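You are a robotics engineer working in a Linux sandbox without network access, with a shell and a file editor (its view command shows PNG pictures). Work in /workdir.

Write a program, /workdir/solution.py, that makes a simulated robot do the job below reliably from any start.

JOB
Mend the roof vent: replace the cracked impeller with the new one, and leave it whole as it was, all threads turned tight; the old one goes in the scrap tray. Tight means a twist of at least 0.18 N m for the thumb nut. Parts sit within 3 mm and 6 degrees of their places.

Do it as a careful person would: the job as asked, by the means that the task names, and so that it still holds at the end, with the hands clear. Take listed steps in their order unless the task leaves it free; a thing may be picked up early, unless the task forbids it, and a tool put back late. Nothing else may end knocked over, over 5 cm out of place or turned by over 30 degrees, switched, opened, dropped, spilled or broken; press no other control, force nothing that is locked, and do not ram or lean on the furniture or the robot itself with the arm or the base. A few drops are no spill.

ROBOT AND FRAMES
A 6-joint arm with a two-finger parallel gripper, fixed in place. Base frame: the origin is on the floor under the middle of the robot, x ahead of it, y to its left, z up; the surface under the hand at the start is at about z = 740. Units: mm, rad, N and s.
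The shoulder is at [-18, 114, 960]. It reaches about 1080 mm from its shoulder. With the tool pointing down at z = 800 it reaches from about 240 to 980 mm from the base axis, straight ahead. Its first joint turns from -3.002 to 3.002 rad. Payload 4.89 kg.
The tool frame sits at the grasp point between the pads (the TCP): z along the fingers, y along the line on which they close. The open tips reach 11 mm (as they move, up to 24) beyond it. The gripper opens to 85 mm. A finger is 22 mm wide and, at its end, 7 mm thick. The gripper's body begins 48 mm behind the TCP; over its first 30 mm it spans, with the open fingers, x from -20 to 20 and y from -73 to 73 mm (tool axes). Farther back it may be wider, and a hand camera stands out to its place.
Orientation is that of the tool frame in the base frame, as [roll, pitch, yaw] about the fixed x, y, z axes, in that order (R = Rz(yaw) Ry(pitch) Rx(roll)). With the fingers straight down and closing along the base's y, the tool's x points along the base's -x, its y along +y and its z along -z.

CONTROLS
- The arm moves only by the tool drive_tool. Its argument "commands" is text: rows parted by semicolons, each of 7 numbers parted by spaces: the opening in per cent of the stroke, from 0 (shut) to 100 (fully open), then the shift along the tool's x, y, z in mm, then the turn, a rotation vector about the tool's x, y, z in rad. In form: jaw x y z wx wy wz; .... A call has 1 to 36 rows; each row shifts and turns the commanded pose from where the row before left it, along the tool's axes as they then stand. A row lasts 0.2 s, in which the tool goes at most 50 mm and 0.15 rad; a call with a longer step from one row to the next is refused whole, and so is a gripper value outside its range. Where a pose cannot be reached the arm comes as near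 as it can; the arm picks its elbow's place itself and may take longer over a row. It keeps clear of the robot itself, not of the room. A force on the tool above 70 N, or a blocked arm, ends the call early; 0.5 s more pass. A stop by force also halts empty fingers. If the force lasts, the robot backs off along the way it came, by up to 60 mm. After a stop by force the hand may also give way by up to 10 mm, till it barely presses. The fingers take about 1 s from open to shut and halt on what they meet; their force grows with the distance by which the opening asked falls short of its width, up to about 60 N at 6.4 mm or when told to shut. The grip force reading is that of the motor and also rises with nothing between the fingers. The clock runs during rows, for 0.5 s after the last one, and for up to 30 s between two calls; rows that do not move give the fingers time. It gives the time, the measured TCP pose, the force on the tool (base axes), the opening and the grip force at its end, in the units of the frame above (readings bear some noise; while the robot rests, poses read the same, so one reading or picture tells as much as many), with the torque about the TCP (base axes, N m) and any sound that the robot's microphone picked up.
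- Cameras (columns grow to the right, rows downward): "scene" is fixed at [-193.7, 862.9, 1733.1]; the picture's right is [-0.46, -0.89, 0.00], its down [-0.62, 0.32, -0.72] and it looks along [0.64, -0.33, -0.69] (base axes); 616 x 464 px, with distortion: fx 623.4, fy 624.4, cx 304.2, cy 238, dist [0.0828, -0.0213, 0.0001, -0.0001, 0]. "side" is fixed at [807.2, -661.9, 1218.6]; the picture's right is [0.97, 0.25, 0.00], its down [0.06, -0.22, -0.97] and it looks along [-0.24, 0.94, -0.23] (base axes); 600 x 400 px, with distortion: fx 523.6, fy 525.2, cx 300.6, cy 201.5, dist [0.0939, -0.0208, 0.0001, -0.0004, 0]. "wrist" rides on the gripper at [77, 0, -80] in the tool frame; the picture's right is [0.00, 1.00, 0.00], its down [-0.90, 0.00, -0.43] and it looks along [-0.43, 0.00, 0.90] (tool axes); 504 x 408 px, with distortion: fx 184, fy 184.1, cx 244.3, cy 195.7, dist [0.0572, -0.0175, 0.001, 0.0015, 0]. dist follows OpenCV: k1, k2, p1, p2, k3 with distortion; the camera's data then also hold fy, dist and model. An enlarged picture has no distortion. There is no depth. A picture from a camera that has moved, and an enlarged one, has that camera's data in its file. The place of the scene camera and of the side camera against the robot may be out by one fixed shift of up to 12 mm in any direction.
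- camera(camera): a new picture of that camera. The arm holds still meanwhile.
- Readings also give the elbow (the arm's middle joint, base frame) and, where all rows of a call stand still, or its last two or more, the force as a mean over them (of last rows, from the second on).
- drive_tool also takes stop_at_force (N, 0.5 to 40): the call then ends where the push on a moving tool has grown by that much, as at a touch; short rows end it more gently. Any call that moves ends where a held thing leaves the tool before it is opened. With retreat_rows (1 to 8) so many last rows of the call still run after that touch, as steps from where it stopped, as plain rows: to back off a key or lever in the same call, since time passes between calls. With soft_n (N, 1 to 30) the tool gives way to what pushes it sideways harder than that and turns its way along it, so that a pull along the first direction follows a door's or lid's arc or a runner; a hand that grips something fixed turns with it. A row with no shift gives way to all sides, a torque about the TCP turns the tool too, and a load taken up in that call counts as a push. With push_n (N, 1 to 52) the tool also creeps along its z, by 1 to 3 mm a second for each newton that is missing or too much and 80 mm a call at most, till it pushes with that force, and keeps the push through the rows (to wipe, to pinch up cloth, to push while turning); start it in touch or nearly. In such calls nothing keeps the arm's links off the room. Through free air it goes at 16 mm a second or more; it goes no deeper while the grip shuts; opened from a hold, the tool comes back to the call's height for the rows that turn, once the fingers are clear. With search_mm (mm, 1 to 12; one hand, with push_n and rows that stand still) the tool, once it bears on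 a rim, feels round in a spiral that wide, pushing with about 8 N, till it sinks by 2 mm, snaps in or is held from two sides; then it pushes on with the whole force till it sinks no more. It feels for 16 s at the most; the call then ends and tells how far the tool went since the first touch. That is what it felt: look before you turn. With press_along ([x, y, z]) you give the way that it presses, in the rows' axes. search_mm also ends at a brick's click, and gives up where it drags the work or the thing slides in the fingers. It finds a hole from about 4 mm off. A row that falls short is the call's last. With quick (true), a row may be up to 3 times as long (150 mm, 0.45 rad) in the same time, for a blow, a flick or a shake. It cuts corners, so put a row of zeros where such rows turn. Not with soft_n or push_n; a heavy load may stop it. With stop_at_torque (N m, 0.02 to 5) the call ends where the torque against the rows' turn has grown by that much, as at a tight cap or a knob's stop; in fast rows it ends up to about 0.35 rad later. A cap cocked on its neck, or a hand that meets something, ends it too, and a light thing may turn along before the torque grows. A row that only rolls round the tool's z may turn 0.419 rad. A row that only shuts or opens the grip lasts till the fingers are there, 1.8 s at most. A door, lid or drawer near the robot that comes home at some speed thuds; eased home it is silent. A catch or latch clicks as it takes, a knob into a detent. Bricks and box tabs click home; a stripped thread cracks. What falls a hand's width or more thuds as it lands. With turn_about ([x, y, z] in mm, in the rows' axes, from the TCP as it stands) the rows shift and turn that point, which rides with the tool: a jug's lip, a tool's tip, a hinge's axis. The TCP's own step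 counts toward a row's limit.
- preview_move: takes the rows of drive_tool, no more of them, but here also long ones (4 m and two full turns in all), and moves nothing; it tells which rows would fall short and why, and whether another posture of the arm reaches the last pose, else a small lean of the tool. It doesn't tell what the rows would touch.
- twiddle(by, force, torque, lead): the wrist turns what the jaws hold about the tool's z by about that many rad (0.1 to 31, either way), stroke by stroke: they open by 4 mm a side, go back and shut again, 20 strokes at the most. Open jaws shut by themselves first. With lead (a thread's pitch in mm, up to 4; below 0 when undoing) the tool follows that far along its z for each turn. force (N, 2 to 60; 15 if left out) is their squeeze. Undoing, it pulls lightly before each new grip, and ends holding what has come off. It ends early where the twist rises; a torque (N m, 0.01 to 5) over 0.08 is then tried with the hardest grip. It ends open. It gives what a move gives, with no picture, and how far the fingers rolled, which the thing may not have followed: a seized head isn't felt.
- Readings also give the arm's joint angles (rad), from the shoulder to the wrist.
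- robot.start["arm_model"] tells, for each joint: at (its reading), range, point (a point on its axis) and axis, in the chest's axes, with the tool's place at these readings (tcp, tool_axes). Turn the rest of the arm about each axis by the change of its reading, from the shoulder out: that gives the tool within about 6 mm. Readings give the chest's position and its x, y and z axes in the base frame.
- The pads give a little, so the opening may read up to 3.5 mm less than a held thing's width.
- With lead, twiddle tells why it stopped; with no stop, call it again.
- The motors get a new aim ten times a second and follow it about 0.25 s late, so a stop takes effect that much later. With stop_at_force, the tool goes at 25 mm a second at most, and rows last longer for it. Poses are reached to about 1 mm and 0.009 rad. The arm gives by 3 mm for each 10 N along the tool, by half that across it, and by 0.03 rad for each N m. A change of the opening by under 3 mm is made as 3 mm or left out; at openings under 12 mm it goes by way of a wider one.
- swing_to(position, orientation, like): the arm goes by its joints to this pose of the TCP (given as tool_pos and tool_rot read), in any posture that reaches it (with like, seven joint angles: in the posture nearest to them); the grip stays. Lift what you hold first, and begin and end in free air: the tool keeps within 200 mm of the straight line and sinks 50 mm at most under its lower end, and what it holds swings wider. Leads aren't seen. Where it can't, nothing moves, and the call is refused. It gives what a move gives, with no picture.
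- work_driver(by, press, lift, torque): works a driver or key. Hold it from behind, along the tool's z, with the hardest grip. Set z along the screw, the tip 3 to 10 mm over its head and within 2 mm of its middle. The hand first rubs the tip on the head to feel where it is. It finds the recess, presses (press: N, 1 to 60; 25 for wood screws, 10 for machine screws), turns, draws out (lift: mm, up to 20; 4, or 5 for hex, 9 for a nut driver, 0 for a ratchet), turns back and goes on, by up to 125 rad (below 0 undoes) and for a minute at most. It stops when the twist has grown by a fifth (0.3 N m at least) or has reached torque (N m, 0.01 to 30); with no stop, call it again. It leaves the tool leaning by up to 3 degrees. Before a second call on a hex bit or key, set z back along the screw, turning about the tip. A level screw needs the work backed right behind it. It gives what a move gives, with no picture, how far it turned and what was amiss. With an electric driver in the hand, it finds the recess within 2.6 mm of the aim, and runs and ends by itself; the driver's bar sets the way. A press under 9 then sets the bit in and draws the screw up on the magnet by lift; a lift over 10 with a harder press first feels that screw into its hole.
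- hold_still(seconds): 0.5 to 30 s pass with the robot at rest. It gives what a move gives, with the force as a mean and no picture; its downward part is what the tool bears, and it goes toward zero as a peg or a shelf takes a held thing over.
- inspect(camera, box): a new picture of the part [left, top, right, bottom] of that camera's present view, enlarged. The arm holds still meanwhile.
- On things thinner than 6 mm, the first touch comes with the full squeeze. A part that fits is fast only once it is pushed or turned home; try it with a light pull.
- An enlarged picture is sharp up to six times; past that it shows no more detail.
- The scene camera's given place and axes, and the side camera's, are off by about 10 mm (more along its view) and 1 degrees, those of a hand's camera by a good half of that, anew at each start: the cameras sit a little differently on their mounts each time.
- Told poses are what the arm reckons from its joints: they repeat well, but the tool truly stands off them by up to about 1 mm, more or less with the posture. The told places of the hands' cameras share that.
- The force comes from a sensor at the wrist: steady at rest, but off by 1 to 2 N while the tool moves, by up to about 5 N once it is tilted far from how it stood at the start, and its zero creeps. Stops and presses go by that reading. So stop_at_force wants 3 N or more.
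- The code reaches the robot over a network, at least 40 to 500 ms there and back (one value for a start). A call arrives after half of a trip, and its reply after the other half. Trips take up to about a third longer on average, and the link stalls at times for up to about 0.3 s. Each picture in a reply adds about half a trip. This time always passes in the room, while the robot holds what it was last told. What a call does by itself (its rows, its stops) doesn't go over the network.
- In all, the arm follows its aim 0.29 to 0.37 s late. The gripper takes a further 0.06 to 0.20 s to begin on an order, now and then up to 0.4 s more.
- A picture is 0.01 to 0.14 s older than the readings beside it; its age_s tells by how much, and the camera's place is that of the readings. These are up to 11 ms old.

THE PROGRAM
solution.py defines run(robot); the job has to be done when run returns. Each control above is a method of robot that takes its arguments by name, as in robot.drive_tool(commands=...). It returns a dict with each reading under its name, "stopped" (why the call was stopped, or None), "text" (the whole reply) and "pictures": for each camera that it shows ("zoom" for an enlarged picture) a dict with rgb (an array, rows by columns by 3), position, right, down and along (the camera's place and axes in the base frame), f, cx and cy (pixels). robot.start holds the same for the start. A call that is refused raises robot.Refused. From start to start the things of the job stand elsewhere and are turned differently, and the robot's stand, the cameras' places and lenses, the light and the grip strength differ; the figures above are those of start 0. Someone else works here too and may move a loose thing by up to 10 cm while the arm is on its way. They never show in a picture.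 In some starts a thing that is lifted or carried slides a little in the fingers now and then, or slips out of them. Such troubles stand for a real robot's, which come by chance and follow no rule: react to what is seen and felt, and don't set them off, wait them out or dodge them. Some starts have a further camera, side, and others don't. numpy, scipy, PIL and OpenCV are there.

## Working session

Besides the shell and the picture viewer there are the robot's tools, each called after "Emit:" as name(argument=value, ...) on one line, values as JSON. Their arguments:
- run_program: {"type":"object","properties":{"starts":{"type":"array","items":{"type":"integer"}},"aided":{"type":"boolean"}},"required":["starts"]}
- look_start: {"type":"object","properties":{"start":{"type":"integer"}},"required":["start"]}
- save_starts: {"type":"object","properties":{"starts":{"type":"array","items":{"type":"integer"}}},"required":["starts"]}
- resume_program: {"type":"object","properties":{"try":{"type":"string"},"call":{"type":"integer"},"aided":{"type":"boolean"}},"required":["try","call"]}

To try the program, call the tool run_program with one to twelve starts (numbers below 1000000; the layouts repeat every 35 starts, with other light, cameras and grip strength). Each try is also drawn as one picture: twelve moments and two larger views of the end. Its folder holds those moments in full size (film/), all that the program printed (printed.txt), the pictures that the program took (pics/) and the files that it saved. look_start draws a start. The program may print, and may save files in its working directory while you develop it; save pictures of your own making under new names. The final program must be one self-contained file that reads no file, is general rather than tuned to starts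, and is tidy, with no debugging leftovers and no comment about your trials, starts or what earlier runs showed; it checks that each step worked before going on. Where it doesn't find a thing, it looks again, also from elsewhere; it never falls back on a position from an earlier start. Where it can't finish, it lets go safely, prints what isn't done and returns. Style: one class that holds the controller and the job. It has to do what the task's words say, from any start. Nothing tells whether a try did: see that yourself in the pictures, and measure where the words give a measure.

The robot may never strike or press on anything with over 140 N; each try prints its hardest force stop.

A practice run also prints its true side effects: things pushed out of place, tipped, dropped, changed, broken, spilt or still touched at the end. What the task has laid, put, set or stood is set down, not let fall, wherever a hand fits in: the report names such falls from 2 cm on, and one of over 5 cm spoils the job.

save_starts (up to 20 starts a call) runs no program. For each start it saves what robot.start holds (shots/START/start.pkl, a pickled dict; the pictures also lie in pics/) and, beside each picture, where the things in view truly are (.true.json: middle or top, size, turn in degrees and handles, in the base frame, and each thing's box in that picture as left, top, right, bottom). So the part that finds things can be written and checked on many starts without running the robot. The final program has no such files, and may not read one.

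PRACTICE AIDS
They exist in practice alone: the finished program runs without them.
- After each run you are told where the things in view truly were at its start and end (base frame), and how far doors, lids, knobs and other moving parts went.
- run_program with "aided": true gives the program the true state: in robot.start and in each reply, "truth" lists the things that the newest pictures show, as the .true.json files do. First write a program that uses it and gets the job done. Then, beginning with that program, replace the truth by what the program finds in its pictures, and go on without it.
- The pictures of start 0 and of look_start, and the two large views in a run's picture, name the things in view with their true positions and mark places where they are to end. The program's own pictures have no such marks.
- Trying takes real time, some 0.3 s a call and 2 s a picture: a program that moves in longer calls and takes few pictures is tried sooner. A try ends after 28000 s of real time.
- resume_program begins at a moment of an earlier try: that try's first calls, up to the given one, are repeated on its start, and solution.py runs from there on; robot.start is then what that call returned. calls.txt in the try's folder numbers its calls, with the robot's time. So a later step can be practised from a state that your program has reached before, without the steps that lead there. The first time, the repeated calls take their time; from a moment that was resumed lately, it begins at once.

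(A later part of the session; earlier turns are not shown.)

```bash
cd /workdir; sed -n 480,940p dev/main.py
```

```text
                               points=points, pixels=pixels, normals=normals)

    def placings(self, view, part, guess):
        """The likeliest poses of the part's core anywhere in the picture, near the guess's."""
        field = view.field[::2, ::2].copy()
        eye, found = view.pose[:3, 3], []
        for scale, *tilt in product((0.86, 0.93, 1, 1.07, 1.15), (-0.3, 0, 0.3), (-0.3, 0, 0.3)):
            pose = guess @ pose_of(turn=(*tilt, 0))
            pose[:3, 3] = eye + scale * (guess[:3, 3] - eye)
            _, pixels, normals = self.outline(view, part, pose, outer=False)
            if len(pixels) < 40:
                continue
            corner = pixels.min(0)
            cells = np.rint((pixels - corner) / 2).astype(int)
            stencil = np.zeros((*(cells.max(0)[::-1] + 1), 2), np.float32)
            x, y = normals.T
            np.add.at(stencil, (cells[:, 1], cells[:, 0]), np.c_[x * x - y * y, 2 * x * y])
            scores = cv2.matchTemplate(field, stencil, cv2.TM_CCORR) / len(pixels)
            depth = apply(inv(view.pose), pose[:3, 3])[2]
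            for _ in range(3):
                _, score, _, best = cv2.minMaxLoc(scores)
                shift = view.pose[:3, :2] @ ((2 * np.array(best) - corner) * depth / view.f)
                if self.colour_suits(view, part, pose_of(shift) @ pose):
                    found.append((score, pose_of(shift) @ pose))
                    break
                cv2.circle(scores, best, max(stencil.shape) // 2, 0, -1)
        return [pose for _, pose in sorted(found, key=lambda entry: -entry[0])[:5]]

    def with_blades_placed(self, view, part, pose):
        """The pose, turned and tilted about the hub's top to where the blades' edges fit best."""
        def fitting(turned):
            _, pixels, normals = self.outline(view, part, turned, core=False)
            x, y = normals.T
            field = sample(view.field, pixels[None])[0] if len(pixels) else np.zeros((0, 2))
            return (field * np.c_[x * x - y * y, 2 * x * y]).sum()

        tilts = np.linspace(-0.16, 0.16, 5)
        yaws = np.linspace(-BLADE_GAP / 2, BLADE_GAP / 2, 18, endpoint=False)
        return max((pose @ pose_of(turn=(x, y, 0)) @ pose_of(turn=yaw * UP)
                    for x, y, yaw in product(tilts, tilts, yaws)), key=fitting)

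    def colour_suits(self, view, part, pose):
        """Whether the part's core has its colour; the top may glare, the wall may mirror."""
        def colours(radius, height, spread):
            points = arc(radius, height, np.arctan2(y, x) + np.linspace(-spread, spread, 12))[0]
            return sample(view.rgb, project(view, apply(pose, points))[None])

        x, y, _ = apply(inv(pose), view.pose[:3, 3])
        top, wall = colours(9, 0, 3), colours(part.waist / 2, -5, 0.7)
        vivid = has_hue(np.hstack([top, wall]), (RED[0], BRASS[1]), 0.5).mean()
        if not part.hues:
            return vivid <= 0.4
        glare = (has_hue(top, (RED[0], BRASS[1]), 0.2) & (top.max(2) > 215)).mean()
        top_suits = has_hue(top, part.hues, 0.1) | (top.min(2) > 225)
        return (max(vivid, glare) > 0.4
                and max(top_suits.mean(), has_hue(wall, part.hues).mean()) > 0.5)

    def match(self, view, part, guess):
        """The best fit of the part in an enlarged view, or None if it does not show."""
        fits = []
        for pose in self.placings(view, part, guess):
            fit = self.refine(view, part, pose, (5, 3, 2), outer=False)
            if fit and part.skirt:
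                pose = fit.pose if part == COWL else self.with_blades_placed(view, part, fit.pose)
                fit = self.refine(view, part, pose, (9, 5, 3, 2), outer=True)
            if fit and self.colour_suits(view, part, fit.pose):
                fits.append(fit)
                if fit.quality > 0.8:
                    break
        best = max(fits, key=lambda fit: fit.quality, default=None)
        return best if best and best.quality > 0.55 else None

    def close_up(self, part, guess, slack, camera="wrist"):
        """An enlarged view of all within the slack of the guessed pose, without moving."""
        return self.zoom(camera, apply(guess, -0.4 * part.height * UP), part.radius + slack)

    def sight(self, part, guess, slack):
        return self.recognise(self.close_up(part, guess, slack), part, guess)

    def recognise(self, view, part, guess):
        """The part's fit in the view; the nut's may be that of its underside."""
        fit = self.match(view, part, guess)
        if part == NUT:
            upturned = self.match(view, UPTURNED_NUT, guess)
            if upturned and (not fit or upturned.quality > fit.quality + 0.05):
                return upturned
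        return fit

    # ---- Fitting the nut's silhouette, however it lies ----

    @staticmethod
    def silhouette(view, guess):
        """The extents of the view's largest brass patch that may be the nut, or None."""
        rgb = cv2.blur(view.rgb, (3, 3))
        brass = has_hue(rgb, BRASS, 0.5) | has_hue(rgb, GLARING_BRASS, 0.15) & (rgb.max(2) > 235)
        brass = cv2.morphologyEx(brass.astype(np.uint8), cv2.MORPH_OPEN, np.ones((3, 3)))
        count, labels = cv2.connectedComponents(cv2.dilate(brass, np.ones((9, 9))))
        scale = view.f[0] / norm(guess[:3, 3] - view.pose[:3, 3])
        patches = [np.argwhere((labels == label) & (brass > 0))[:, ::-1] for label in range(1, count)]
        for patch in sorted(patches, key=len, reverse=True):
            reach = extents(patch)
            if 12 < (reach + np.roll(reach, len(COMPASS) // 2)).max() / scale < 48:
                return reach
        return None

    @staticmethod
    def cylinder(outlines, guess):
        """The nut's middle and axis from (view, extents) pairs. Some of it may be hidden."""
        def misfit(values):
            points = apply(pose_of(values[:3], (*values[3:], 0)), rims)
            excess = np.concatenate([
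                (extents(project(view, points)) - reach) * norm(guess - view.pose[:3, 3]) / view.f[0]
                for view, reach in outlines])
            return np.where(excess > 0, np.log1p(2 * abs(excess)) / 2, excess)

        rims = np.vstack([arc(NUT.radius, side * NUT.height / 2, COMPASS)[0] for side in (-1, 1)])
        tilts = [(0.1, 0.1), *arc(1.3, 0, COMPASS[::4])[0][:, :2]]
        best = min((least_squares(misfit, (*guess, *tilt), loss="soft_l1", f_scale=0.5,
                                  x_scale=(1, 1, 1, 0.1, 0.1)) for tilt in tilts),
                   key=lambda solution: solution.cost)
        axis = pose_of(turn=(*best.x[3:], 0))[:3, 2]
        return best.x[:3], axis * np.copysign(1, axis[2]), np.median(abs(best.fun))

    # ---- Finding things ----

    def in_bounds(self, points):
        """Which points are in reach, near the vent and not behind it, where the placard stands."""
        distance = norm((points - self.arm_axis)[..., :2], axis=-1)
        in_reach = (distance > 280) & (distance < 1050)
        if self.vent is None:
            return in_reach
        offsets = apply(inv(self.vent_frame()), points)
        return in_reach & (norm(offsets[..., :2], axis=-1) < 370) & (offsets[..., 0] < 130)

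    def vent_frame(self):
        """The vent's place, with x pointing away from the arm."""
        x, y = (self.vent - self.arm_axis)[:2]
        return pose_of(self.vent, np.arctan2(y, x) * UP)

    def blobs(self, view, part):
        """Poses at which the view's colours suggest the part, the likeliest first."""
        centre, reach, height = (self.arm_axis, 1100, SEAT[COWL]) if self.vent is None else (
            self.vent, 500, part.height)
        height += self.bench
        points, rgb, shown = self.top_view(view, centre, height - min(0.4 * part.height, 9), reach)
        grey = rgb.mean(2) + 5
        if part == COWL:
            hat = self.top_view(view, centre, height + COWL_RIM + 4, reach)[1].mean(2) + 5
            bright = ring_mean(hat, 46, 66)
            spread = np.sqrt(abs(ring_mean(hat ** 2, 46, 66) - bright ** 2))
            score = (bright - ring_mean(np.where(shown, grey, 255), 0, 11) - 2 * spread) / bright
        else:
            mask = has_hue(rgb, part.hues) if part.hues else (
                (grey < 0.8 * ring_mean(grey, 70, 120)) & ~has_hue(rgb, (-180, 180)))
            score = (ring_mean(mask & shown, 0, 0.9 * part.radius)
                     - ring_mean(mask & shown, 1.4 * part.radius, 2.5 * part.radius))
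        score, guesses = cv2.GaussianBlur(score * shown * self.in_bounds(points), (0, 0), 1), []
        while len(guesses) < 4 and score.max() > 0.15:
            cell = cv2.minMaxLoc(score)[3]
            guesses.append(pose_of((*points[cell[::-1]][:2], height)))
            cv2.circle(score, cell, (part.radius + 20) // CELL, 0, -1)
        return guesses

    def lookouts(self):
        """Yields views of the work place: the fixed camera's and the hand's from many sides."""
        if self.vent is None:
            yield self.look("scene")
            start = self.facing(self.tool[:3, 3])
            places = [self.arm_axis * (1, 1, 0) + (600 * np.cos(a), 600 * np.sin(a), 0)
                      for a in start + np.array([0.2, 0.7, -0.3, 1.2, -0.8])]
            stations = [(place + (self.bench + 320) * UP, 0) for place in places]
        else:
            stations = [(apply(self.vent_frame(), np.array([ahead, left, LOOKOUT])), roll)
                        for ahead, left, roll in ((-90, 0, 0), (0, 130, 0), (0, -130, 0),
                                                  (-10, 0, SWING), (-220, 150, 0), (-220, -150, 0))]
        for position, roll in stations:
            self.travel(self.pointing_down(position, roll))
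            yield self.look()
        yield self.look("scene")

    def search(self, part):
        """Yields rough poses of the part, looking from one place after another."""
        for view in self.lookouts():
            guesses = self.blobs(view, part)
            if part in self.where:
                guesses.append(pose_of(self.vent + SEAT[part] * UP))
                guesses.sort(key=lambda guess: norm(guess[:2, 3] - self.where[part][:2, 3]))
            for guess in guesses:
                close_up = self.close_up(part, guess, 25, view.camera)
                fit = self.recognise(close_up, part, guess)
                if fit and self.in_bounds(fit.pose[:3, 3]):
                    yield fit.pose
                elif part == NUT and self.silhouette(close_up, guess) is not None:
                    yield guess

    def plausible(self, part, pose):
        """Whether the part could lie there: on the bench, or on the vent if it is close to it."""
        highest = SEAT[part] + 25 if self.off_axis(pose) < part.radius + 85 else part.height + 40
        return (self.in_bounds(pose[:3, 3]) and tilt_of(pose) < 0.8
                and part.height / 2 - 5 < pose[2, 3] - self.bench < highest)

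    def scout(self, part, guess):
        """Checks a rough guess from high above and feels its way down to a closer look."""
        if not self.in_bounds(guess[:3, 3]):
            return None
        self.travel(self.pointing_down((*guess[:2, 3], self.bench + LOOKOUT)) @ pose_of((60, 0, 0)))
        view, pose = self.close_up(part, guess, 45), None
        fit = self.recognise(view, part, guess)
        if (fit and self.plausible(part, fit.pose) and not (part == NUT and self.sunken(fit.pose))
                and self.descend(part, fit.pose)):
            pose = self.examine(part, fit.pose)
        if pose is None and part == NUT:
            pose = self.trace_nut(view, guess)
        return pose

    def descend(self, part, pose):
        """Feels its way down to hover over the part. Returns whether the way was free."""
        hover = self.hover(part, pose)
        self.travel(raised(hover, max(self.aim[2, 3] - hover[2, 3], 0)))
        if self.feel(hover[:3, 3] - self.aim[:3, 3], 5):
            self.rise()
            return False
        return True

    def trace_nut(self, view, guess):
        """Measures the nut by its silhouettes, in this view and from three sides."""
        reach = self.silhouette(view, guess)
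        if reach is None:
            return None
        right, down, left, up = reach[::len(COMPASS) // 4]
        pixel = np.array([right - left, down - up]) / 2
        eye, ray = view.pose[:3, 3], view.pose[:3, :3] @ (*(pixel - view.centre) / view.f, 1)
        guess = pose_of(eye + ray * (self.bench + HOUSING_TOP / 2 - eye[2]) / ray[2])
        ahead, aside, _ = apply(inv(self.vent_frame()), guess[:3, 3])
        station = apply(self.vent_frame(), np.array([min(ahead, PLACARD_GAP - 60), aside, 130]))
        outlines = [(view, reach)]
        for roll in (-2, 0, 2):
            self.travel(self.pointing_down(station, roll))
            view = self.close_up(NUT, guess, 45)
            outlines.append((view, self.silhouette(view, guess)))
        outlines = [outline for outline in outlines if outline[1] is not None]
        middle, axis, misfit = self.cylinder(outlines, guess[:3, 3])
        if len(outlines) < 3 or misfit > 1.2 or not self.plausible(NUT, pose_of(middle)):
            return None
        if self.sunken(pose_of(middle)) and self.fitted() and middle[2] < self.bench + BLADE_FOOT:
            raise LookupError("the thumb nut lies under the blades")
        self.shape[NUT], pose = self.lying(middle, axis)
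        self.jaws(self.shape[NUT].gape)
        return pose if self.descend(NUT, pose) else None

    def lying(self, middle, axis):
        """The shape and the pose by which to take the nut with this middle and axis."""
        if self.sunken(pose_of(middle)) and (axis[2] > 0.6 or not self.fitted()):
            x, y, z = middle - self.vent
            inward = min(np.hypot(x, y), 34)  # this leaves the fingers room by the wall
            return SUNKEN_NUT, pose_of(self.vent, np.arctan2(y, x) * UP) @ pose_of((inward, 0, z))
        if axis[2] > 0.75:
            tilt = np.cross(UP, axis) * np.arccos(axis[2]) / norm(axis[:2])
            return NUT, pose_of(middle + axis * NUT.height / 2, tilt)
        axis = axis * np.copysign(1, axis @ self.where[NUT][:3, 1])
        return EDGEWISE_NUT, (pose_of(middle, np.arctan2(-axis[0], axis[1]) * UP)
                              @ pose_of(turn=(np.clip(axis[2], -0.44, 0.44), 0, 0)))

    def examine(self, part, guess):
        """Brings the hand over the guess and measures the part there. None if it isn't there."""
        for _ in range(3):
            self.travel(self.hover(part, guess))
            fit = self.sight(part, guess, 16)
            if not fit or not self.plausible(part, fit.pose):
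                return None
            if part == NUT and self.off_axis(fit.pose) > 5 and fit.quality < 0.7:
                return None  # it may lie askew
            self.shape[part] = fit.model
            pose = self.supported(part, fit)
            shift, guess = norm(pose[:3, 3] - guess[:3, 3]), pose
            if shift < 10:
                return guess
        return None

    def supported(self, part, fit):
        """The fit's pose. The small nut's distance is taken from what it stands on."""
        if part != NUT or tilt_of(fit.pose) > 0.12:
            return fit.pose
        ray = fit.pose[:3, 3] - fit.view.pose[:3, 3]
        line_of_sight = fit.pose[:3, 3] + np.arange(-6, 6, 0.1)[:, None] * ray / norm(ray)
        for miss in (norm((line_of_sight - self.vent)[:, :2], axis=1),
                     abs(line_of_sight[:, 2] - self.bench - part.height)):
            if miss.min() < 1.2:
                return pose_of(line_of_sight[miss.argmin()])
        return fit.pose

    def find(self, part):
        """Measures the part where it was last, or else searches; the hand ends over it."""
        self.jaws(part.gape)
        last, pose = self.where.get(part), None
        if last is not None and part not in self.fallen and self.shape[part].rings:
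            pose = self.examine(part, last)
        guesses = chain([] if last is None else [last], self.search(part), self.search(part))
        while pose is None:
            self.shape[part], guess = part, next(guesses, None)
            if guess is None:
                raise LookupError(f"the {part.name} is nowhere to be seen")
            pose = self.scout(part, guess)
        if part == COWL:
            pose = pose @ pose_of(turn=(yaw_of(last) - yaw_of(pose)) * UP)
        self.where[part] = pose
        self.fallen.discard(part)
        return pose

    def spot_tray(self, view):
        """Notes the tray's pose on the bench if the view shows it. Returns whether it does."""
        red, shown = True, True
        for height in (0, TRAY_RIM):
            points, rgb, visible = self.top_view(view, self.vent, self.bench + height, 440)
            if self.held and view.camera == "wrist":
                load = apply(self.tool @ self.grip, BLADE_LEVEL * UP) - view.pose[:3, 3]
                rays = points - view.pose[:3, 3]
                visible &= norm(np.cross(rays, load), axis=2) > self.held.radius * norm(rays, axis=2)
            red, shown = red & has_hue(rgb, RED), shown & visible
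        votes = (np.where(red, 1, -0.5) * shown).astype(np.float32)
        x, y = np.meshgrid(*[np.arange(-120, 121, CELL)] * 2)
        found = []
        for yaw in np.arange(0, np.pi / 2, 0.05):
            edge = np.maximum(abs(x * np.cos(yaw) + y * np.sin(yaw)),
                              abs(y * np.cos(yaw) - x * np.sin(yaw))) - TRAY_SIDE / 2
            stencil = (edge < 0) * 1.0 - ((edge > 0) & (edge < 14))
            _, score, _, cell = cv2.minMaxLoc(cv2.filter2D(votes, -1, stencil))
            found.append((score / (edge < 0).sum(), cell[::-1], yaw))
        score, cell, yaw = max(found)
        if score > 0.3:
            self.tray = pose_of((*points[cell][:2], self.bench), yaw * UP)
        return score > 0.3

    def find_tray(self):
        if not self.spot_tray(self.look()) and not any(map(self.spot_tray, self.lookouts())):
            raise RuntimeError("the scrap tray is nowhere to be seen")

    def stand_back(self):
        self.travel(self.pointing_down(apply(self.vent_frame(), np.array([-150, 0, 280]))))

    def survey(self):
        """Maps how much bare bench there is about each point near the vent."""
        self.stand_back()
        view = self.look()
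        self.spot_tray(view)
        points, rgb, shown = self.top_view(view, self.vent, self.bench, 480)
        tone = cv2.GaussianBlur(np.log(rgb.astype(np.float32) + 10), (0, 0), 1.3)
        plain = shown & (np.hypot(*np.gradient(tone, axis=(0, 1))).max(2) < 0.022)
        _, labels = cv2.connectedComponents(plain.astype(np.uint8), connectivity=4)
        near = plain & (norm(points - self.vent, axis=2) < 280)
        bare = labels == np.bincount(labels[near], minlength=2)[1:].argmax() + 1
        self.floor = points, CELL * cv2.distanceTransform(bare.astype(np.uint8), cv2.DIST_L2, 5)

    def clear_spots(self, part):
        """The points of the bench with room for the part and the hand, those by the vent first."""
        points, room = self.floor
        distance = norm((points - self.arm_axis)[..., :2], axis=2)
        free = (room >= part.radius + 12) & (distance > 380) & (distance < 860) & self.in_bounds(points)
        if not free.any():
            raise RuntimeError(f"there is no room to put the {part.name} down")
        merit = np.minimum(room, part.radius + 45) - 0.05 * norm(points - self.vent, axis=2)
        return points[free][np.argsort(-merit[free])]

    def block_spot(self, spot, radius):
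        points, room = self.floor
        self.floor = points, np.minimum(room, norm(points - spot, axis=2) - radius)

    # ---- Measuring the vent and the wrist camera ----

    def adjust(self, fits, top=None):
        """Solves for the camera's mount and the knob's place; top is its height, if felt."""
        def misfit(values):
            mount, errors = pose_of(values[:3], values[3:6]), []
            for fit in fits:
                fit.view.pose = fit.view.told @ mount
                pixels = project(fit.view, fit.points @ levelled[id(fit)].T + values[6:])
                errors.append(((pixels - fit.pixels) * fit.normals).sum(1))
            errors = np.concatenate(errors)
            return np.r_[errors / np.sqrt(1 + abs(errors)), values[:3] / 10, values[3:6] * 50,
                         0 if top is None else 100 * (values[8] - top)]

        levelled = {id(fit): pose_of(turn=yaw_of(fit.pose) * UP)[:3, :3] for fit in fits}
        solution = least_squares(misfit, np.r_[np.zeros(6), fits[0].pose[:3, 3]], x_scale="jac")
        if np.median(abs(solution.fun)) > 0.8:
            raise RuntimeError("the views of the cowl do not agree")
        self.mount = pose_of(solution.x[:3], solution.x[3:6])
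        return solution.x[6:]

    def find_vent(self):
        for rough in self.search(COWL):
            try:
                return self.measure_vent(pose_of((*rough[:2, 3], self.bench + SEAT[COWL])))
            except self.troubles as trouble:
                print(f"Setback: {trouble}")
                self.rise()
        raise RuntimeError("the vent is nowhere to be seen")

    def measure_vent(self, guess):
        """Views the cowl from all round and feels its knob: gives the vent, bench and mount."""
        self.jaws(STROKE)
        self.travel(self.pointing_down(guess[:3, 3] + 100 * UP))
        fit = self.sight(COWL, guess, 50)
        if not fit or tilt_of(fit.pose) > 0.3:
            raise RuntimeError("the cowl is not where it seemed to be")
        knob, fits = fit.pose[:3, 3], []
        for left, height, roll, lean in ((40, 75, 0, 0), (-40, 75, 0, 0), (0, 50, 0, 0.3),
                                         (0, 45, 2.1, 0), (0, 45, 0, 0), (0, 45, -2.1, 0)):
            station = self.pointing_down(knob + height * UP, roll, lean) @ pose_of((0, left, 0))
            self.move(self.within_reach(station))
            fits.append(self.sight(COWL, pose_of(knob), 20))
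        fits = [fit for fit in fits if fit]
        if len(fits) < 5:
            raise RuntimeError("the cowl did not show from all sides")
        knob = self.adjust(fits)
        self.jaws(0)
        self.move(self.within_reach(self.pointing_down(knob + (tip_reach(0) + 15) * UP)))
        touched = self.feel(-30 * UP)
        top = self.tool[2, 3] - tip_reach(0)
        self.move(self.within_reach(raised(self.aim, 25)))
        if not touched:
            raise RuntimeError("the fingers did not meet the cowl's knob")
        knob = self.adjust(fits, top)
        self.bench = top - SEAT[COWL]
        self.vent = np.array([*knob[:2], self.bench])
        self.where = {part: pose_of(self.vent + SEAT[part] * UP) for part in (COWL, NUT, OLD)}

    # ---- Handling parts ----

    def off_axis(self, pose):
        return norm(pose[:2, 3] - self.vent[:2])

    def sunken(self, pose):
        return 5 < self.off_axis(pose) < HOUSING_BORE

    def fitted(self):
        """The impeller that is on the spindle, if any."""
        return next((part for part in (OLD, NEW)
                     if part in self.where and self.off_axis(self.where[part]) < 5), None)

    def seated(self, part, pose):
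        return (self.off_axis(pose) < 2.5 and tilt_of(pose) < 0.07
                and abs(pose[2, 3] - self.bench - SEAT[part]) < 1.6)

    def landing(self, part, pose):
        """Where a part that falls from this pose is likeliest to end."""
        top = SEAT[part] if self.off_axis(pose) < HOUSING_RADIUS else part.height
        return pose_of((*pose[:2, 3], self.bench + top), yaw_of(pose) * UP)

    def underside(self):
        """The height of the held part's foot."""
        return apply(self.tool @ self.grip, -self.held.height * UP)[2]

    def clearance(self, part, points):
        """The least distance from the hand's points to the known things, other than this part."""
        def distance(centre):
            return norm(points[:, :2] - centre[:2], axis=1)

        # Each thing is given by how far the points lie beside it and by the height of its top.
        things = [(distance(self.vent) - HOUSING_RADIUS, self.bench + HOUSING_TOP),
                  (distance(self.vent) - 4, self.bench + SPINDLE_TIP)]
        ahead, _, height = apply(inv(self.vent_frame()), points).T
```

```bash
cd /workdir; sed -n 940,1400p dev/main.py
```

```text
        ahead, _, height = apply(inv(self.vent_frame()), points).T
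        things.append((PLACARD_GAP + PLACARD_SLOPE * height - ahead, np.inf))
        for other, pose in self.where.items():
            if other != part:
                beside, top = distance(pose[:3, 3]), pose[2, 3]
                things += [(beside - other.waist / 2, top), (beside - other.radius, top - 21)]
        things += [(distance(snag) - 8, snag[2]) for snag in self.snags]
        if self.tray is not None:
            square = abs(apply(inv(self.tray), points)[:, :2]).max(1)
            things.append((abs(square - TRAY_SIDE / 2 + 2) - 3, self.bench + TRAY_RIM))
        return min(np.maximum(beside, points[:, 2] - top).min() for beside, top in things)

    def stance(self, part, pose):
        """The tool pose that grips the part at this pose, in reach and clear of its neighbours."""
        shape, facing = self.shape[part], self.facing(pose[:3, 3])
        tilt, yaw = tilt_and_yaw(pose)
        upright = pose_of(pose[:3, 3], tilt if norm(tilt) > 0.07 else (0, 0, 0))
        rise = max(self.bench + SEAT[NUT] + HEADROOM + part.height - pose[2, 3], 45)
        hand, rolls, leans = hand_points(shape.gape), np.linspace(-2.4, 2.4, 33), np.arange(0, 0.6, 0.05)
        if not shape.rings:
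            rolls = [roll for roll in wrap(yaw - facing + np.array([0, np.pi])) if abs(roll) < SWING]
            leans = np.linspace(-0.4, 0.4, 9)

        def awkwardness(choice):
            return np.abs(choice) @ (2, 20, 0.4)

        best, best_merit, inside = None, -np.inf, self.off_axis(pose) < HOUSING_BORE
        for choice in sorted(product(rolls, leans, (0, -5, 5)), key=awkwardness):
            if ROOM - awkwardness(choice) <= best_merit:
                break
            roll, lean, aside = choice
            bite = shape.bite - 11 * abs(np.sin(lean))
            tool = (upright @ pose_of(-bite / 2 * UP, (facing + roll) * UP)
                    @ pose_of((aside, 0, 0), (0, -lean, 0))
                    @ pose_of((tip_reach(shape.waist) - bite / 2) * UP) @ TOOL_DOWN)
            short = max(self.stretch(raised(tool, height)) for height in (0, rise)) - MAX_STRETCH
            room = ROOM if inside else self.clearance(part, apply(tool, hand))
            merit = min(room, ROOM) + 2 * min(room - 3, 0) - 10 * max(short, 0) - awkwardness(choice)
            if merit > best_merit:
                best, best_merit = tool, merit
        return best

    def hover(self, part, pose):
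        """The tool pose over a part from which it is measured and then taken."""
        return raised(self.stance(part, pose), 45)

    def close_on(self, part):
        self.jaws(0)
        if abs(self.width - self.shape[part].waist) > self.shape[part].play:
            self.jaws(self.shape[part].gape)
            raise RuntimeError(f"the fingers missed the {part.name}")
        self.held, self.grip = part, inv(self.tool) @ self.where[part]

    def release(self, gap=14):
        part, self.held = self.held, None
        self.where[part] = self.tool @ self.grip
        self.jaws(self.shape[part].waist + gap)

    def grasp(self, part):
        """Comes down on a part that has just been found and grips it."""
        pose = self.where[part]
        goal = self.stance(part, pose)
        self.move(pose_of(45 * pose[:3, 2]) @ goal)
        touched = self.feel(goal[:3, 3] - self.aim[:3, 3], 3)
        if touched and norm(self.tool[:3, 3] - goal[:3, 3]) > self.shape[part].play:
            self.snags += [apply(self.tool, np.array([0, side * (self.width / 2 + 4), 22]))
                           for side in (-1, 1)]
            raise RuntimeError(f"the fingers met something on their way to the {part.name}")
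        self.close_on(part)
        self.check_grip()

    def resists(self):
        """Whether the held part withstands a light pull. If not, it ends a little raised."""
        self.rest()
        slack, height = self.thrust, self.aim[2, 3]
        for _ in range(4):
            self.nudge(1.6)
            if self.thrust < slack - 4.5:
                self.nudge(height - self.aim[2, 3])
                return True
        return False

    def take(self, part):
        """Grips a part that has just been found and frees it from the vent."""
        fitted = self.off_axis(self.where[part]) < 5
        self.grasp(part)
        self.placed.discard(part)
        if fitted and part == NUT:
            self.unscrew()
        elif fitted:
            self.pull_off()
        elif self.sunken(self.where[part]) and self.resists():
            raise RuntimeError(f"the {part.name} is jammed in the housing")

    def rise(self):
        self.move(self.within_reach(raised(self.aim, max(self.travel_height() - self.aim[2, 3], 0))))

    def pull_off(self):
        """Pulls harder step by step until the held part comes up."""
        self.rest()
        slack, start = self.thrust, self.aim[2, 3]
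        while self.thrust > slack - PUSH_LIMIT and self.aim[2, 3] < start + 42:
            self.nudge(7)
            if self.tool[2, 3] > start + 5 and self.thrust > slack - 8:
                return
        self.nudge(start - self.aim[2, 3])
        raise RuntimeError(f"the {self.held.name} does not come off")

    def check_grip(self):
        """Measures how the held part sits in the fingers. Returns whether it could."""
        shape, guess = self.shape[self.held], self.tool @ self.grip
        fit = shape.rings and self.match(self.close_up(shape, guess, 14), shape, guess)
        if fit:
            grip = inv(self.tool) @ fit.pose
            turn = yaw_of(inv(grip) @ self.grip) if self.held in (COWL, NUT) else 0
            self.grip = grip @ pose_of(turn=turn * UP)
        return bool(fit)

    def holding_at(self, foot, yaw):
        """The tool pose that holds the part upright, with its foot at this position."""
        return pose_of(foot + self.held.height * UP, yaw * UP) @ inv(self.grip)

    def easy_yaw(self, position):
        """The held part's yaw when it is over this position with the wrist rolled as it is."""
        return yaw_of(self.pointing_down(position, self.roll_of(self.aim)) @ self.grip)

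    def carry_over(self, spot):
        self.travel(self.holding_at(spot + 45 * UP, self.easy_yaw(spot)))

    def set_down(self, spot):
        """Lowers the held part from over the spot. Lets go unless something is in the way."""
        touched = self.feel(-30 * UP, 5) or self.feel(-27 * UP)
        if not touched or self.check_grip() and self.underside() > spot[2] + 6:
            self.rise()
            return False
        self.release()
        return True

    def park(self):
        """Stands the held part on a bare spot of the bench."""
        for _ in range(3):
            spot = self.clear_spots(self.held)[0]
            self.carry_over(spot)
            if self.set_down(spot):
                return
            self.block_spot(spot, self.held.radius)
        raise RuntimeError(f"the {self.held.name} could not be stood on the bench")

    def scrap(self):
        """Stands the held impeller in the middle of the tray."""
        for attempt in range(4):
            if attempt or self.tray is None:
                self.rise()
                self.find_tray()
            spot = self.tray[:3, 3] + TRAY_FLOOR * UP
            self.carry_over(spot)
            seen = self.spot_tray(self.look())
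            if (seen or attempt) and norm(self.tray[:2, 3] - spot[:2]) < 12 and self.set_down(spot):
                self.placed.add(OLD)
                return
        raise RuntimeError("the cracked impeller could not be stood in the tray")

    def lower_onto_vent(self, yaw, entry, rest):
        """Carries the part to the vent and down its axis until its foot bears at the rest height.

        entry is the height at which a part that is not centred would come to bear instead.
        """
        for attempt in range(3):
            self.travel(self.holding_at(self.vent + (entry + 8) * UP, yaw))
            touched = self.feel((rest - entry - 18) * UP)
            if not self.check_grip():
                break
            enough = self.bench + min((entry + rest) / 2, rest + 3)
            if touched and self.underside() > enough and attempt:
                down = (self.tool[:3, :3].T @ -UP).tolist()
                self.follow([self.aim] * 5, push_n=8, search_mm=5, press_along=down)
                self.aim = self.tool.copy()
                touched = self.feel((self.bench + rest - 4 - self.underside()) * UP)
            if touched and self.underside() < enough:
                return
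            self.move(raised(self.aim, self.bench + entry + 8 - self.underside()))
        raise RuntimeError(f"the {self.held.name} did not go onto the vent")

    # ---- The nut ----

    def regrip_nut(self, roll):
        """Lets go of the nut on its thread, rolls the wrist and takes it again on its axis."""
        self.release(10)
        top = max(self.where[NUT][2, 3], self.bench + SEAT[NUT])
        self.where[NUT] = pose_of((*self.vent[:2], top))
        goal = self.pointing_down(self.where[NUT][:3, 3] + (tip_reach(NUT.waist) - NUT.bite) * UP, roll)
        self.move(goal @ pose_of(turn=(roll - self.roll_of(self.aim)) * UP))
        self.spin(roll - self.roll_of(self.aim), 0.4)
        self.close_on(NUT)

    def unscrew(self):
        for _ in range(20):
            self.spin(SWING - self.roll_of(self.aim), 0.4, PITCH)
            if not self.resists():
                self.spin(-self.roll_of(self.aim), 0.4)
                return
            self.regrip_nut(-SWING)
        raise RuntimeError("the thumb nut does not come off its thread")

    def bear_down(self, force):
        """Presses lightly on the held part. Returns how far the aim went down for it."""
        self.rest()
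        slack, height = self.thrust, self.aim[2, 3]
        while self.thrust < slack + force and height - self.aim[2, 3] < 5:
            self.nudge(-0.7)
        return self.tool[2, 3] - self.aim[2, 3]

    def start_thread(self):
        """Sets the nut on the spindle and turns it under a light push until it holds."""
        self.lower_onto_vent(self.easy_yaw(self.vent), SPINDLE_TIP, THREAD_START)
        for _ in range(3):
            preload = self.bear_down(3)
            if self.spin(-SWING - self.roll_of(self.aim), 0.14, PITCH, pose_of(self.vent),
                         stop_at_torque=0.15):
                break
            self.nudge(preload)
            if self.resists():
                return
            self.spin(SWING - self.roll_of(self.aim), 0.14, 0, pose_of(self.vent))
            self.feel(-10 * UP)
        raise RuntimeError("the thumb nut did not take its thread")

    def screw_on(self):
        """Runs the nut down stroke by stroke, slowly near its seat, and turns it tight."""
        self.start_thread()
        for _ in range(16):
            self.regrip_nut(SWING)
            gap = self.where[NUT][2, 3] - self.bench - SEAT[NUT]
            step, torque = (0.4, 0.15) if gap > 2.5 else (0.1, 0.09)
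            if self.spin(0.8 - 2 * SWING, step, PITCH, stop_at_torque=torque) and self.tighten():
                self.release()
                self.placed.add(NUT)
                return
        raise RuntimeError("the thumb nut does not get tight")

    def tighten(self):
        """Turns on in small steps until the twist is reached, unless the nut still runs free."""
        free_turn = 0
        while self.roll_of(self.aim) > -SWING - 0.1 and free_turn < 0.6:
            loose = self.twist - self.idle_twist < 0.1
            self.spin(-0.05 if loose else -0.025, 0.1)
            free_turn += 0.05 * loose
            if self.twist - self.idle_twist >= TIGHT:
                return True
        return False

    # ---- Righting a nut that has tumbled ----

    def roomy_place(self, tools, swing):
        """A bare spot, with a heading, about which the hand has room to take these poses."""
        hand = np.vstack([apply(tool, hand_points(NUT.gape)) for tool in tools])
        grid, room = self.floor
        for spot in self.clear_spots(NUT)[::15]:
            for roll in sorted(np.linspace(-swing, swing, 9), key=abs):
                place = pose_of(spot, (self.facing(spot) + roll) * UP)
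                points = apply(place, hand)
                low = points[points[:, 2] < self.bench + NEW.height + ROOM]
                if (sample(room.astype(np.float32), (low - grid[0, 0])[None, :, :2] / CELL).min() > 4
                        and self.clearance(NUT, points) > ROOM
                        and max(self.stretch(raised(place @ tool, 90)) for tool in tools) < MAX_STRETCH):
                    return place
        raise RuntimeError("there is no room to turn the thumb nut over")

    def lay_down(self):
        """Lowers the nut, held askew, onto the bench, lets go and draws the fingers back."""
        if not self.feel(-30 * UP):
            raise RuntimeError("the thumb nut did not meet the bench")
        self.release()
        self.move(self.aim @ pose_of(-40 * UP))
        self.fallen.add(NUT)

    def topple(self):
        """Leans the nut, held by its faces, past its balance so that it lies down face up."""
        side = np.copysign(1, self.grip[1, 1])
        tool = pose_of(30 * UP, (0.7 * side, 0, 0)) @ TOOL_DOWN @ pose_of(-self.grip[:3, 3])
        place = self.roomy_place([raised(tool, -15)], 0.9)
        self.travel(place @ tool)
        self.lay_down()
        self.where[NUT] = place @ pose_of((0, -10 * side, NUT.height))

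    def stand_on_edge(self):
        """Stands the upturned nut on a free spot, takes it at a slant and swings it onto its edge."""
        slant = pose_of((-6, 0, 10), (0, 0.85, 0)) @ pose_of(tip_reach(NUT.waist) * UP) @ TOOL_DOWN
        swung = pose_of(15 * UP, (0, -1.4, 0)) @ pose_of(-NUT.height / 2 * UP) @ slant
        place = self.roomy_place([slant, swung], 1.6)
        self.carry_over(place[:3, 3])
        if not self.set_down(place[:3, 3]):
            raise RuntimeError("the thumb nut could not be stood on the bench")
        place[:2, 3] = self.where[NUT][:2, 3]
        self.jaws(NUT.gape)
        self.move(raised(self.aim, 30), raised(place @ slant, 25))
        self.feel(-25 * UP, 3)
        self.close_on(NUT)
        self.move(raised(place @ slant, 20), raised(place @ swung, 15))
        self.lay_down()
        self.where[NUT] = place @ pose_of(NUT.radius * UP, -np.pi / 2 * UP)

    # ---- The job ----

    def fit_impeller(self):
        """Slides the new impeller down the spindle, its blades where the old one's were."""
        yaw = self.easy_yaw(self.vent)
        yaw += wrap(self.blade_yaw - yaw, BLADE_GAP)
        self.lower_onto_vent(yaw, SPINDLE_TIP, SEAT[NEW] - NEW.height)
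        self.release()
        self.placed.add(NEW)

    def snap_on(self):
        """Sets the cowl on the housing, turned as it was, pushes it home and tries it."""
        self.lower_onto_vent(0, HOUSING_TOP + 2, SEAT[COWL] - COWL.height + 2.3)
        self.rest()
        slack, height = self.thrust, self.aim[2, 3]
        while self.thrust < slack + PUSH_LIMIT and height - self.aim[2, 3] < 42:
            self.nudge(-3.5)
            if "snap" in self.reply["text"]:
                break
        self.nudge(self.tool[2, 3] - self.aim[2, 3])
        if not self.resists():
            raise RuntimeError("the cowl did not snap on")
        self.release()
        self.placed.add(COWL)

    def parked(self, part, pose):
        return (self.off_axis(pose) > part.radius + 100 and tilt_of(pose) < 0.12
                and abs(pose[2, 3] - self.bench - part.height) < 3)

    def scrapped(self, part, pose):
        self.find_tray()
        x, y, top = apply(inv(self.tray), pose[:3, 3])
        return (part in self.placed and max(abs(x), abs(y)) < TRAY_SIDE / 2 - part.radius + 4
                and top < TRAY_FLOOR + part.height + 4)

    def secured(self, part, pose):
        return part in self.placed and self.seated(part, pose)

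    def let_go(self):
        """Frees the hand without dropping anything, and lifts it clear."""
        if self.held and self.off_axis(self.tool @ self.grip) < HOUSING_BORE and self.resists():
            self.release()
        self.rise()
        if self.held:
            self.park()
            self.rise()

    def bring(self, part, deliver, arrived):
        """Takes and delivers the part until a look at it shows that it has arrived."""
        for attempt in range(ATTEMPTS + 1):
            try:
                self.let_go()
                if attempt == 0:
                    self.snags = []
                    self.survey()
                pose = self.find(part)
                self.idle_twist = self.twist
                if part == OLD and self.blade_yaw is None:
                    self.blade_yaw = yaw_of(pose)
                righting = {SUNKEN_NUT: self.park, EDGEWISE_NUT: self.topple,
                            UPTURNED_NUT: self.stand_on_edge}.get(self.shape[part])
                if not righting and arrived(part, pose):
                    return
                if attempt:
                    print(f"Taking the {part.name} again")
                if attempt < ATTEMPTS:
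                    self.take(part)
                    (righting or deliver)()
            except self.troubles as trouble:
                print(f"Setback: {trouble}")
        raise RuntimeError(f"the {part.name} did not get to its place")

    def bring_nut(self, deliver, arrived):
        """Brings the nut. If it is lost under the blades, the impeller comes off for it first."""
        try:
            return self.bring(NUT, deliver, arrived)
        except (LookupError, RuntimeError) as trouble:
            impeller = self.fitted()
            if not impeller or not (NUT in self.fallen or self.sunken(self.where[NUT])):
                raise
            print(f"Setback: {trouble}")
        self.where[NUT] = pose_of(self.vent + BLADE_FOOT * UP)
        self.fallen.add(NUT)
        if impeller == OLD:
            self.bring(OLD, self.scrap, self.scrapped)
        else:
            self.bring(NEW, self.park, self.parked)
            self.bring(NUT, self.park, self.parked)
            self.bring(NEW, self.fit_impeller, self.secured)
        return self.bring(NUT, deliver, arrived)

    def withdraw(self):
        """Ends with the hand empty and clear of the work."""
        for _ in range(ATTEMPTS):
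            try:
                self.let_go()
                if self.vent is not None:
                    self.stand_back()
                return
            except self.troubles as trouble:
                print(f"Setback: {trouble}")

    def mend(self):
        steps = [("take the cowl off", partial(self.bring, COWL, self.park, self.parked)),
                 ("take the thumb nut off", partial(self.bring_nut, self.park, self.parked)),
                 ("scrap the cracked impeller", partial(self.bring, OLD, self.scrap, self.scrapped)),
                 ("fit the new impeller", partial(self.bring, NEW, self.fit_impeller, self.secured)),
                 ("screw the thumb nut tight", partial(self.bring_nut, self.screw_on, self.secured)),
                 ("snap the cowl on", partial(self.bring, COWL, self.snap_on, self.secured))]
        try:
            self.find_vent()
            while steps:
                steps[0][1]()
                steps.pop(0)
            print("The vent is mended.")
        except (LookupError, *self.troubles) as trouble:
            print(f"Gave up: {trouble}. Not done: {', '.join(name for name, _ in steps)}.")
        self.withdraw()


def run(robot):
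    VentRepair(robot).mend()
```

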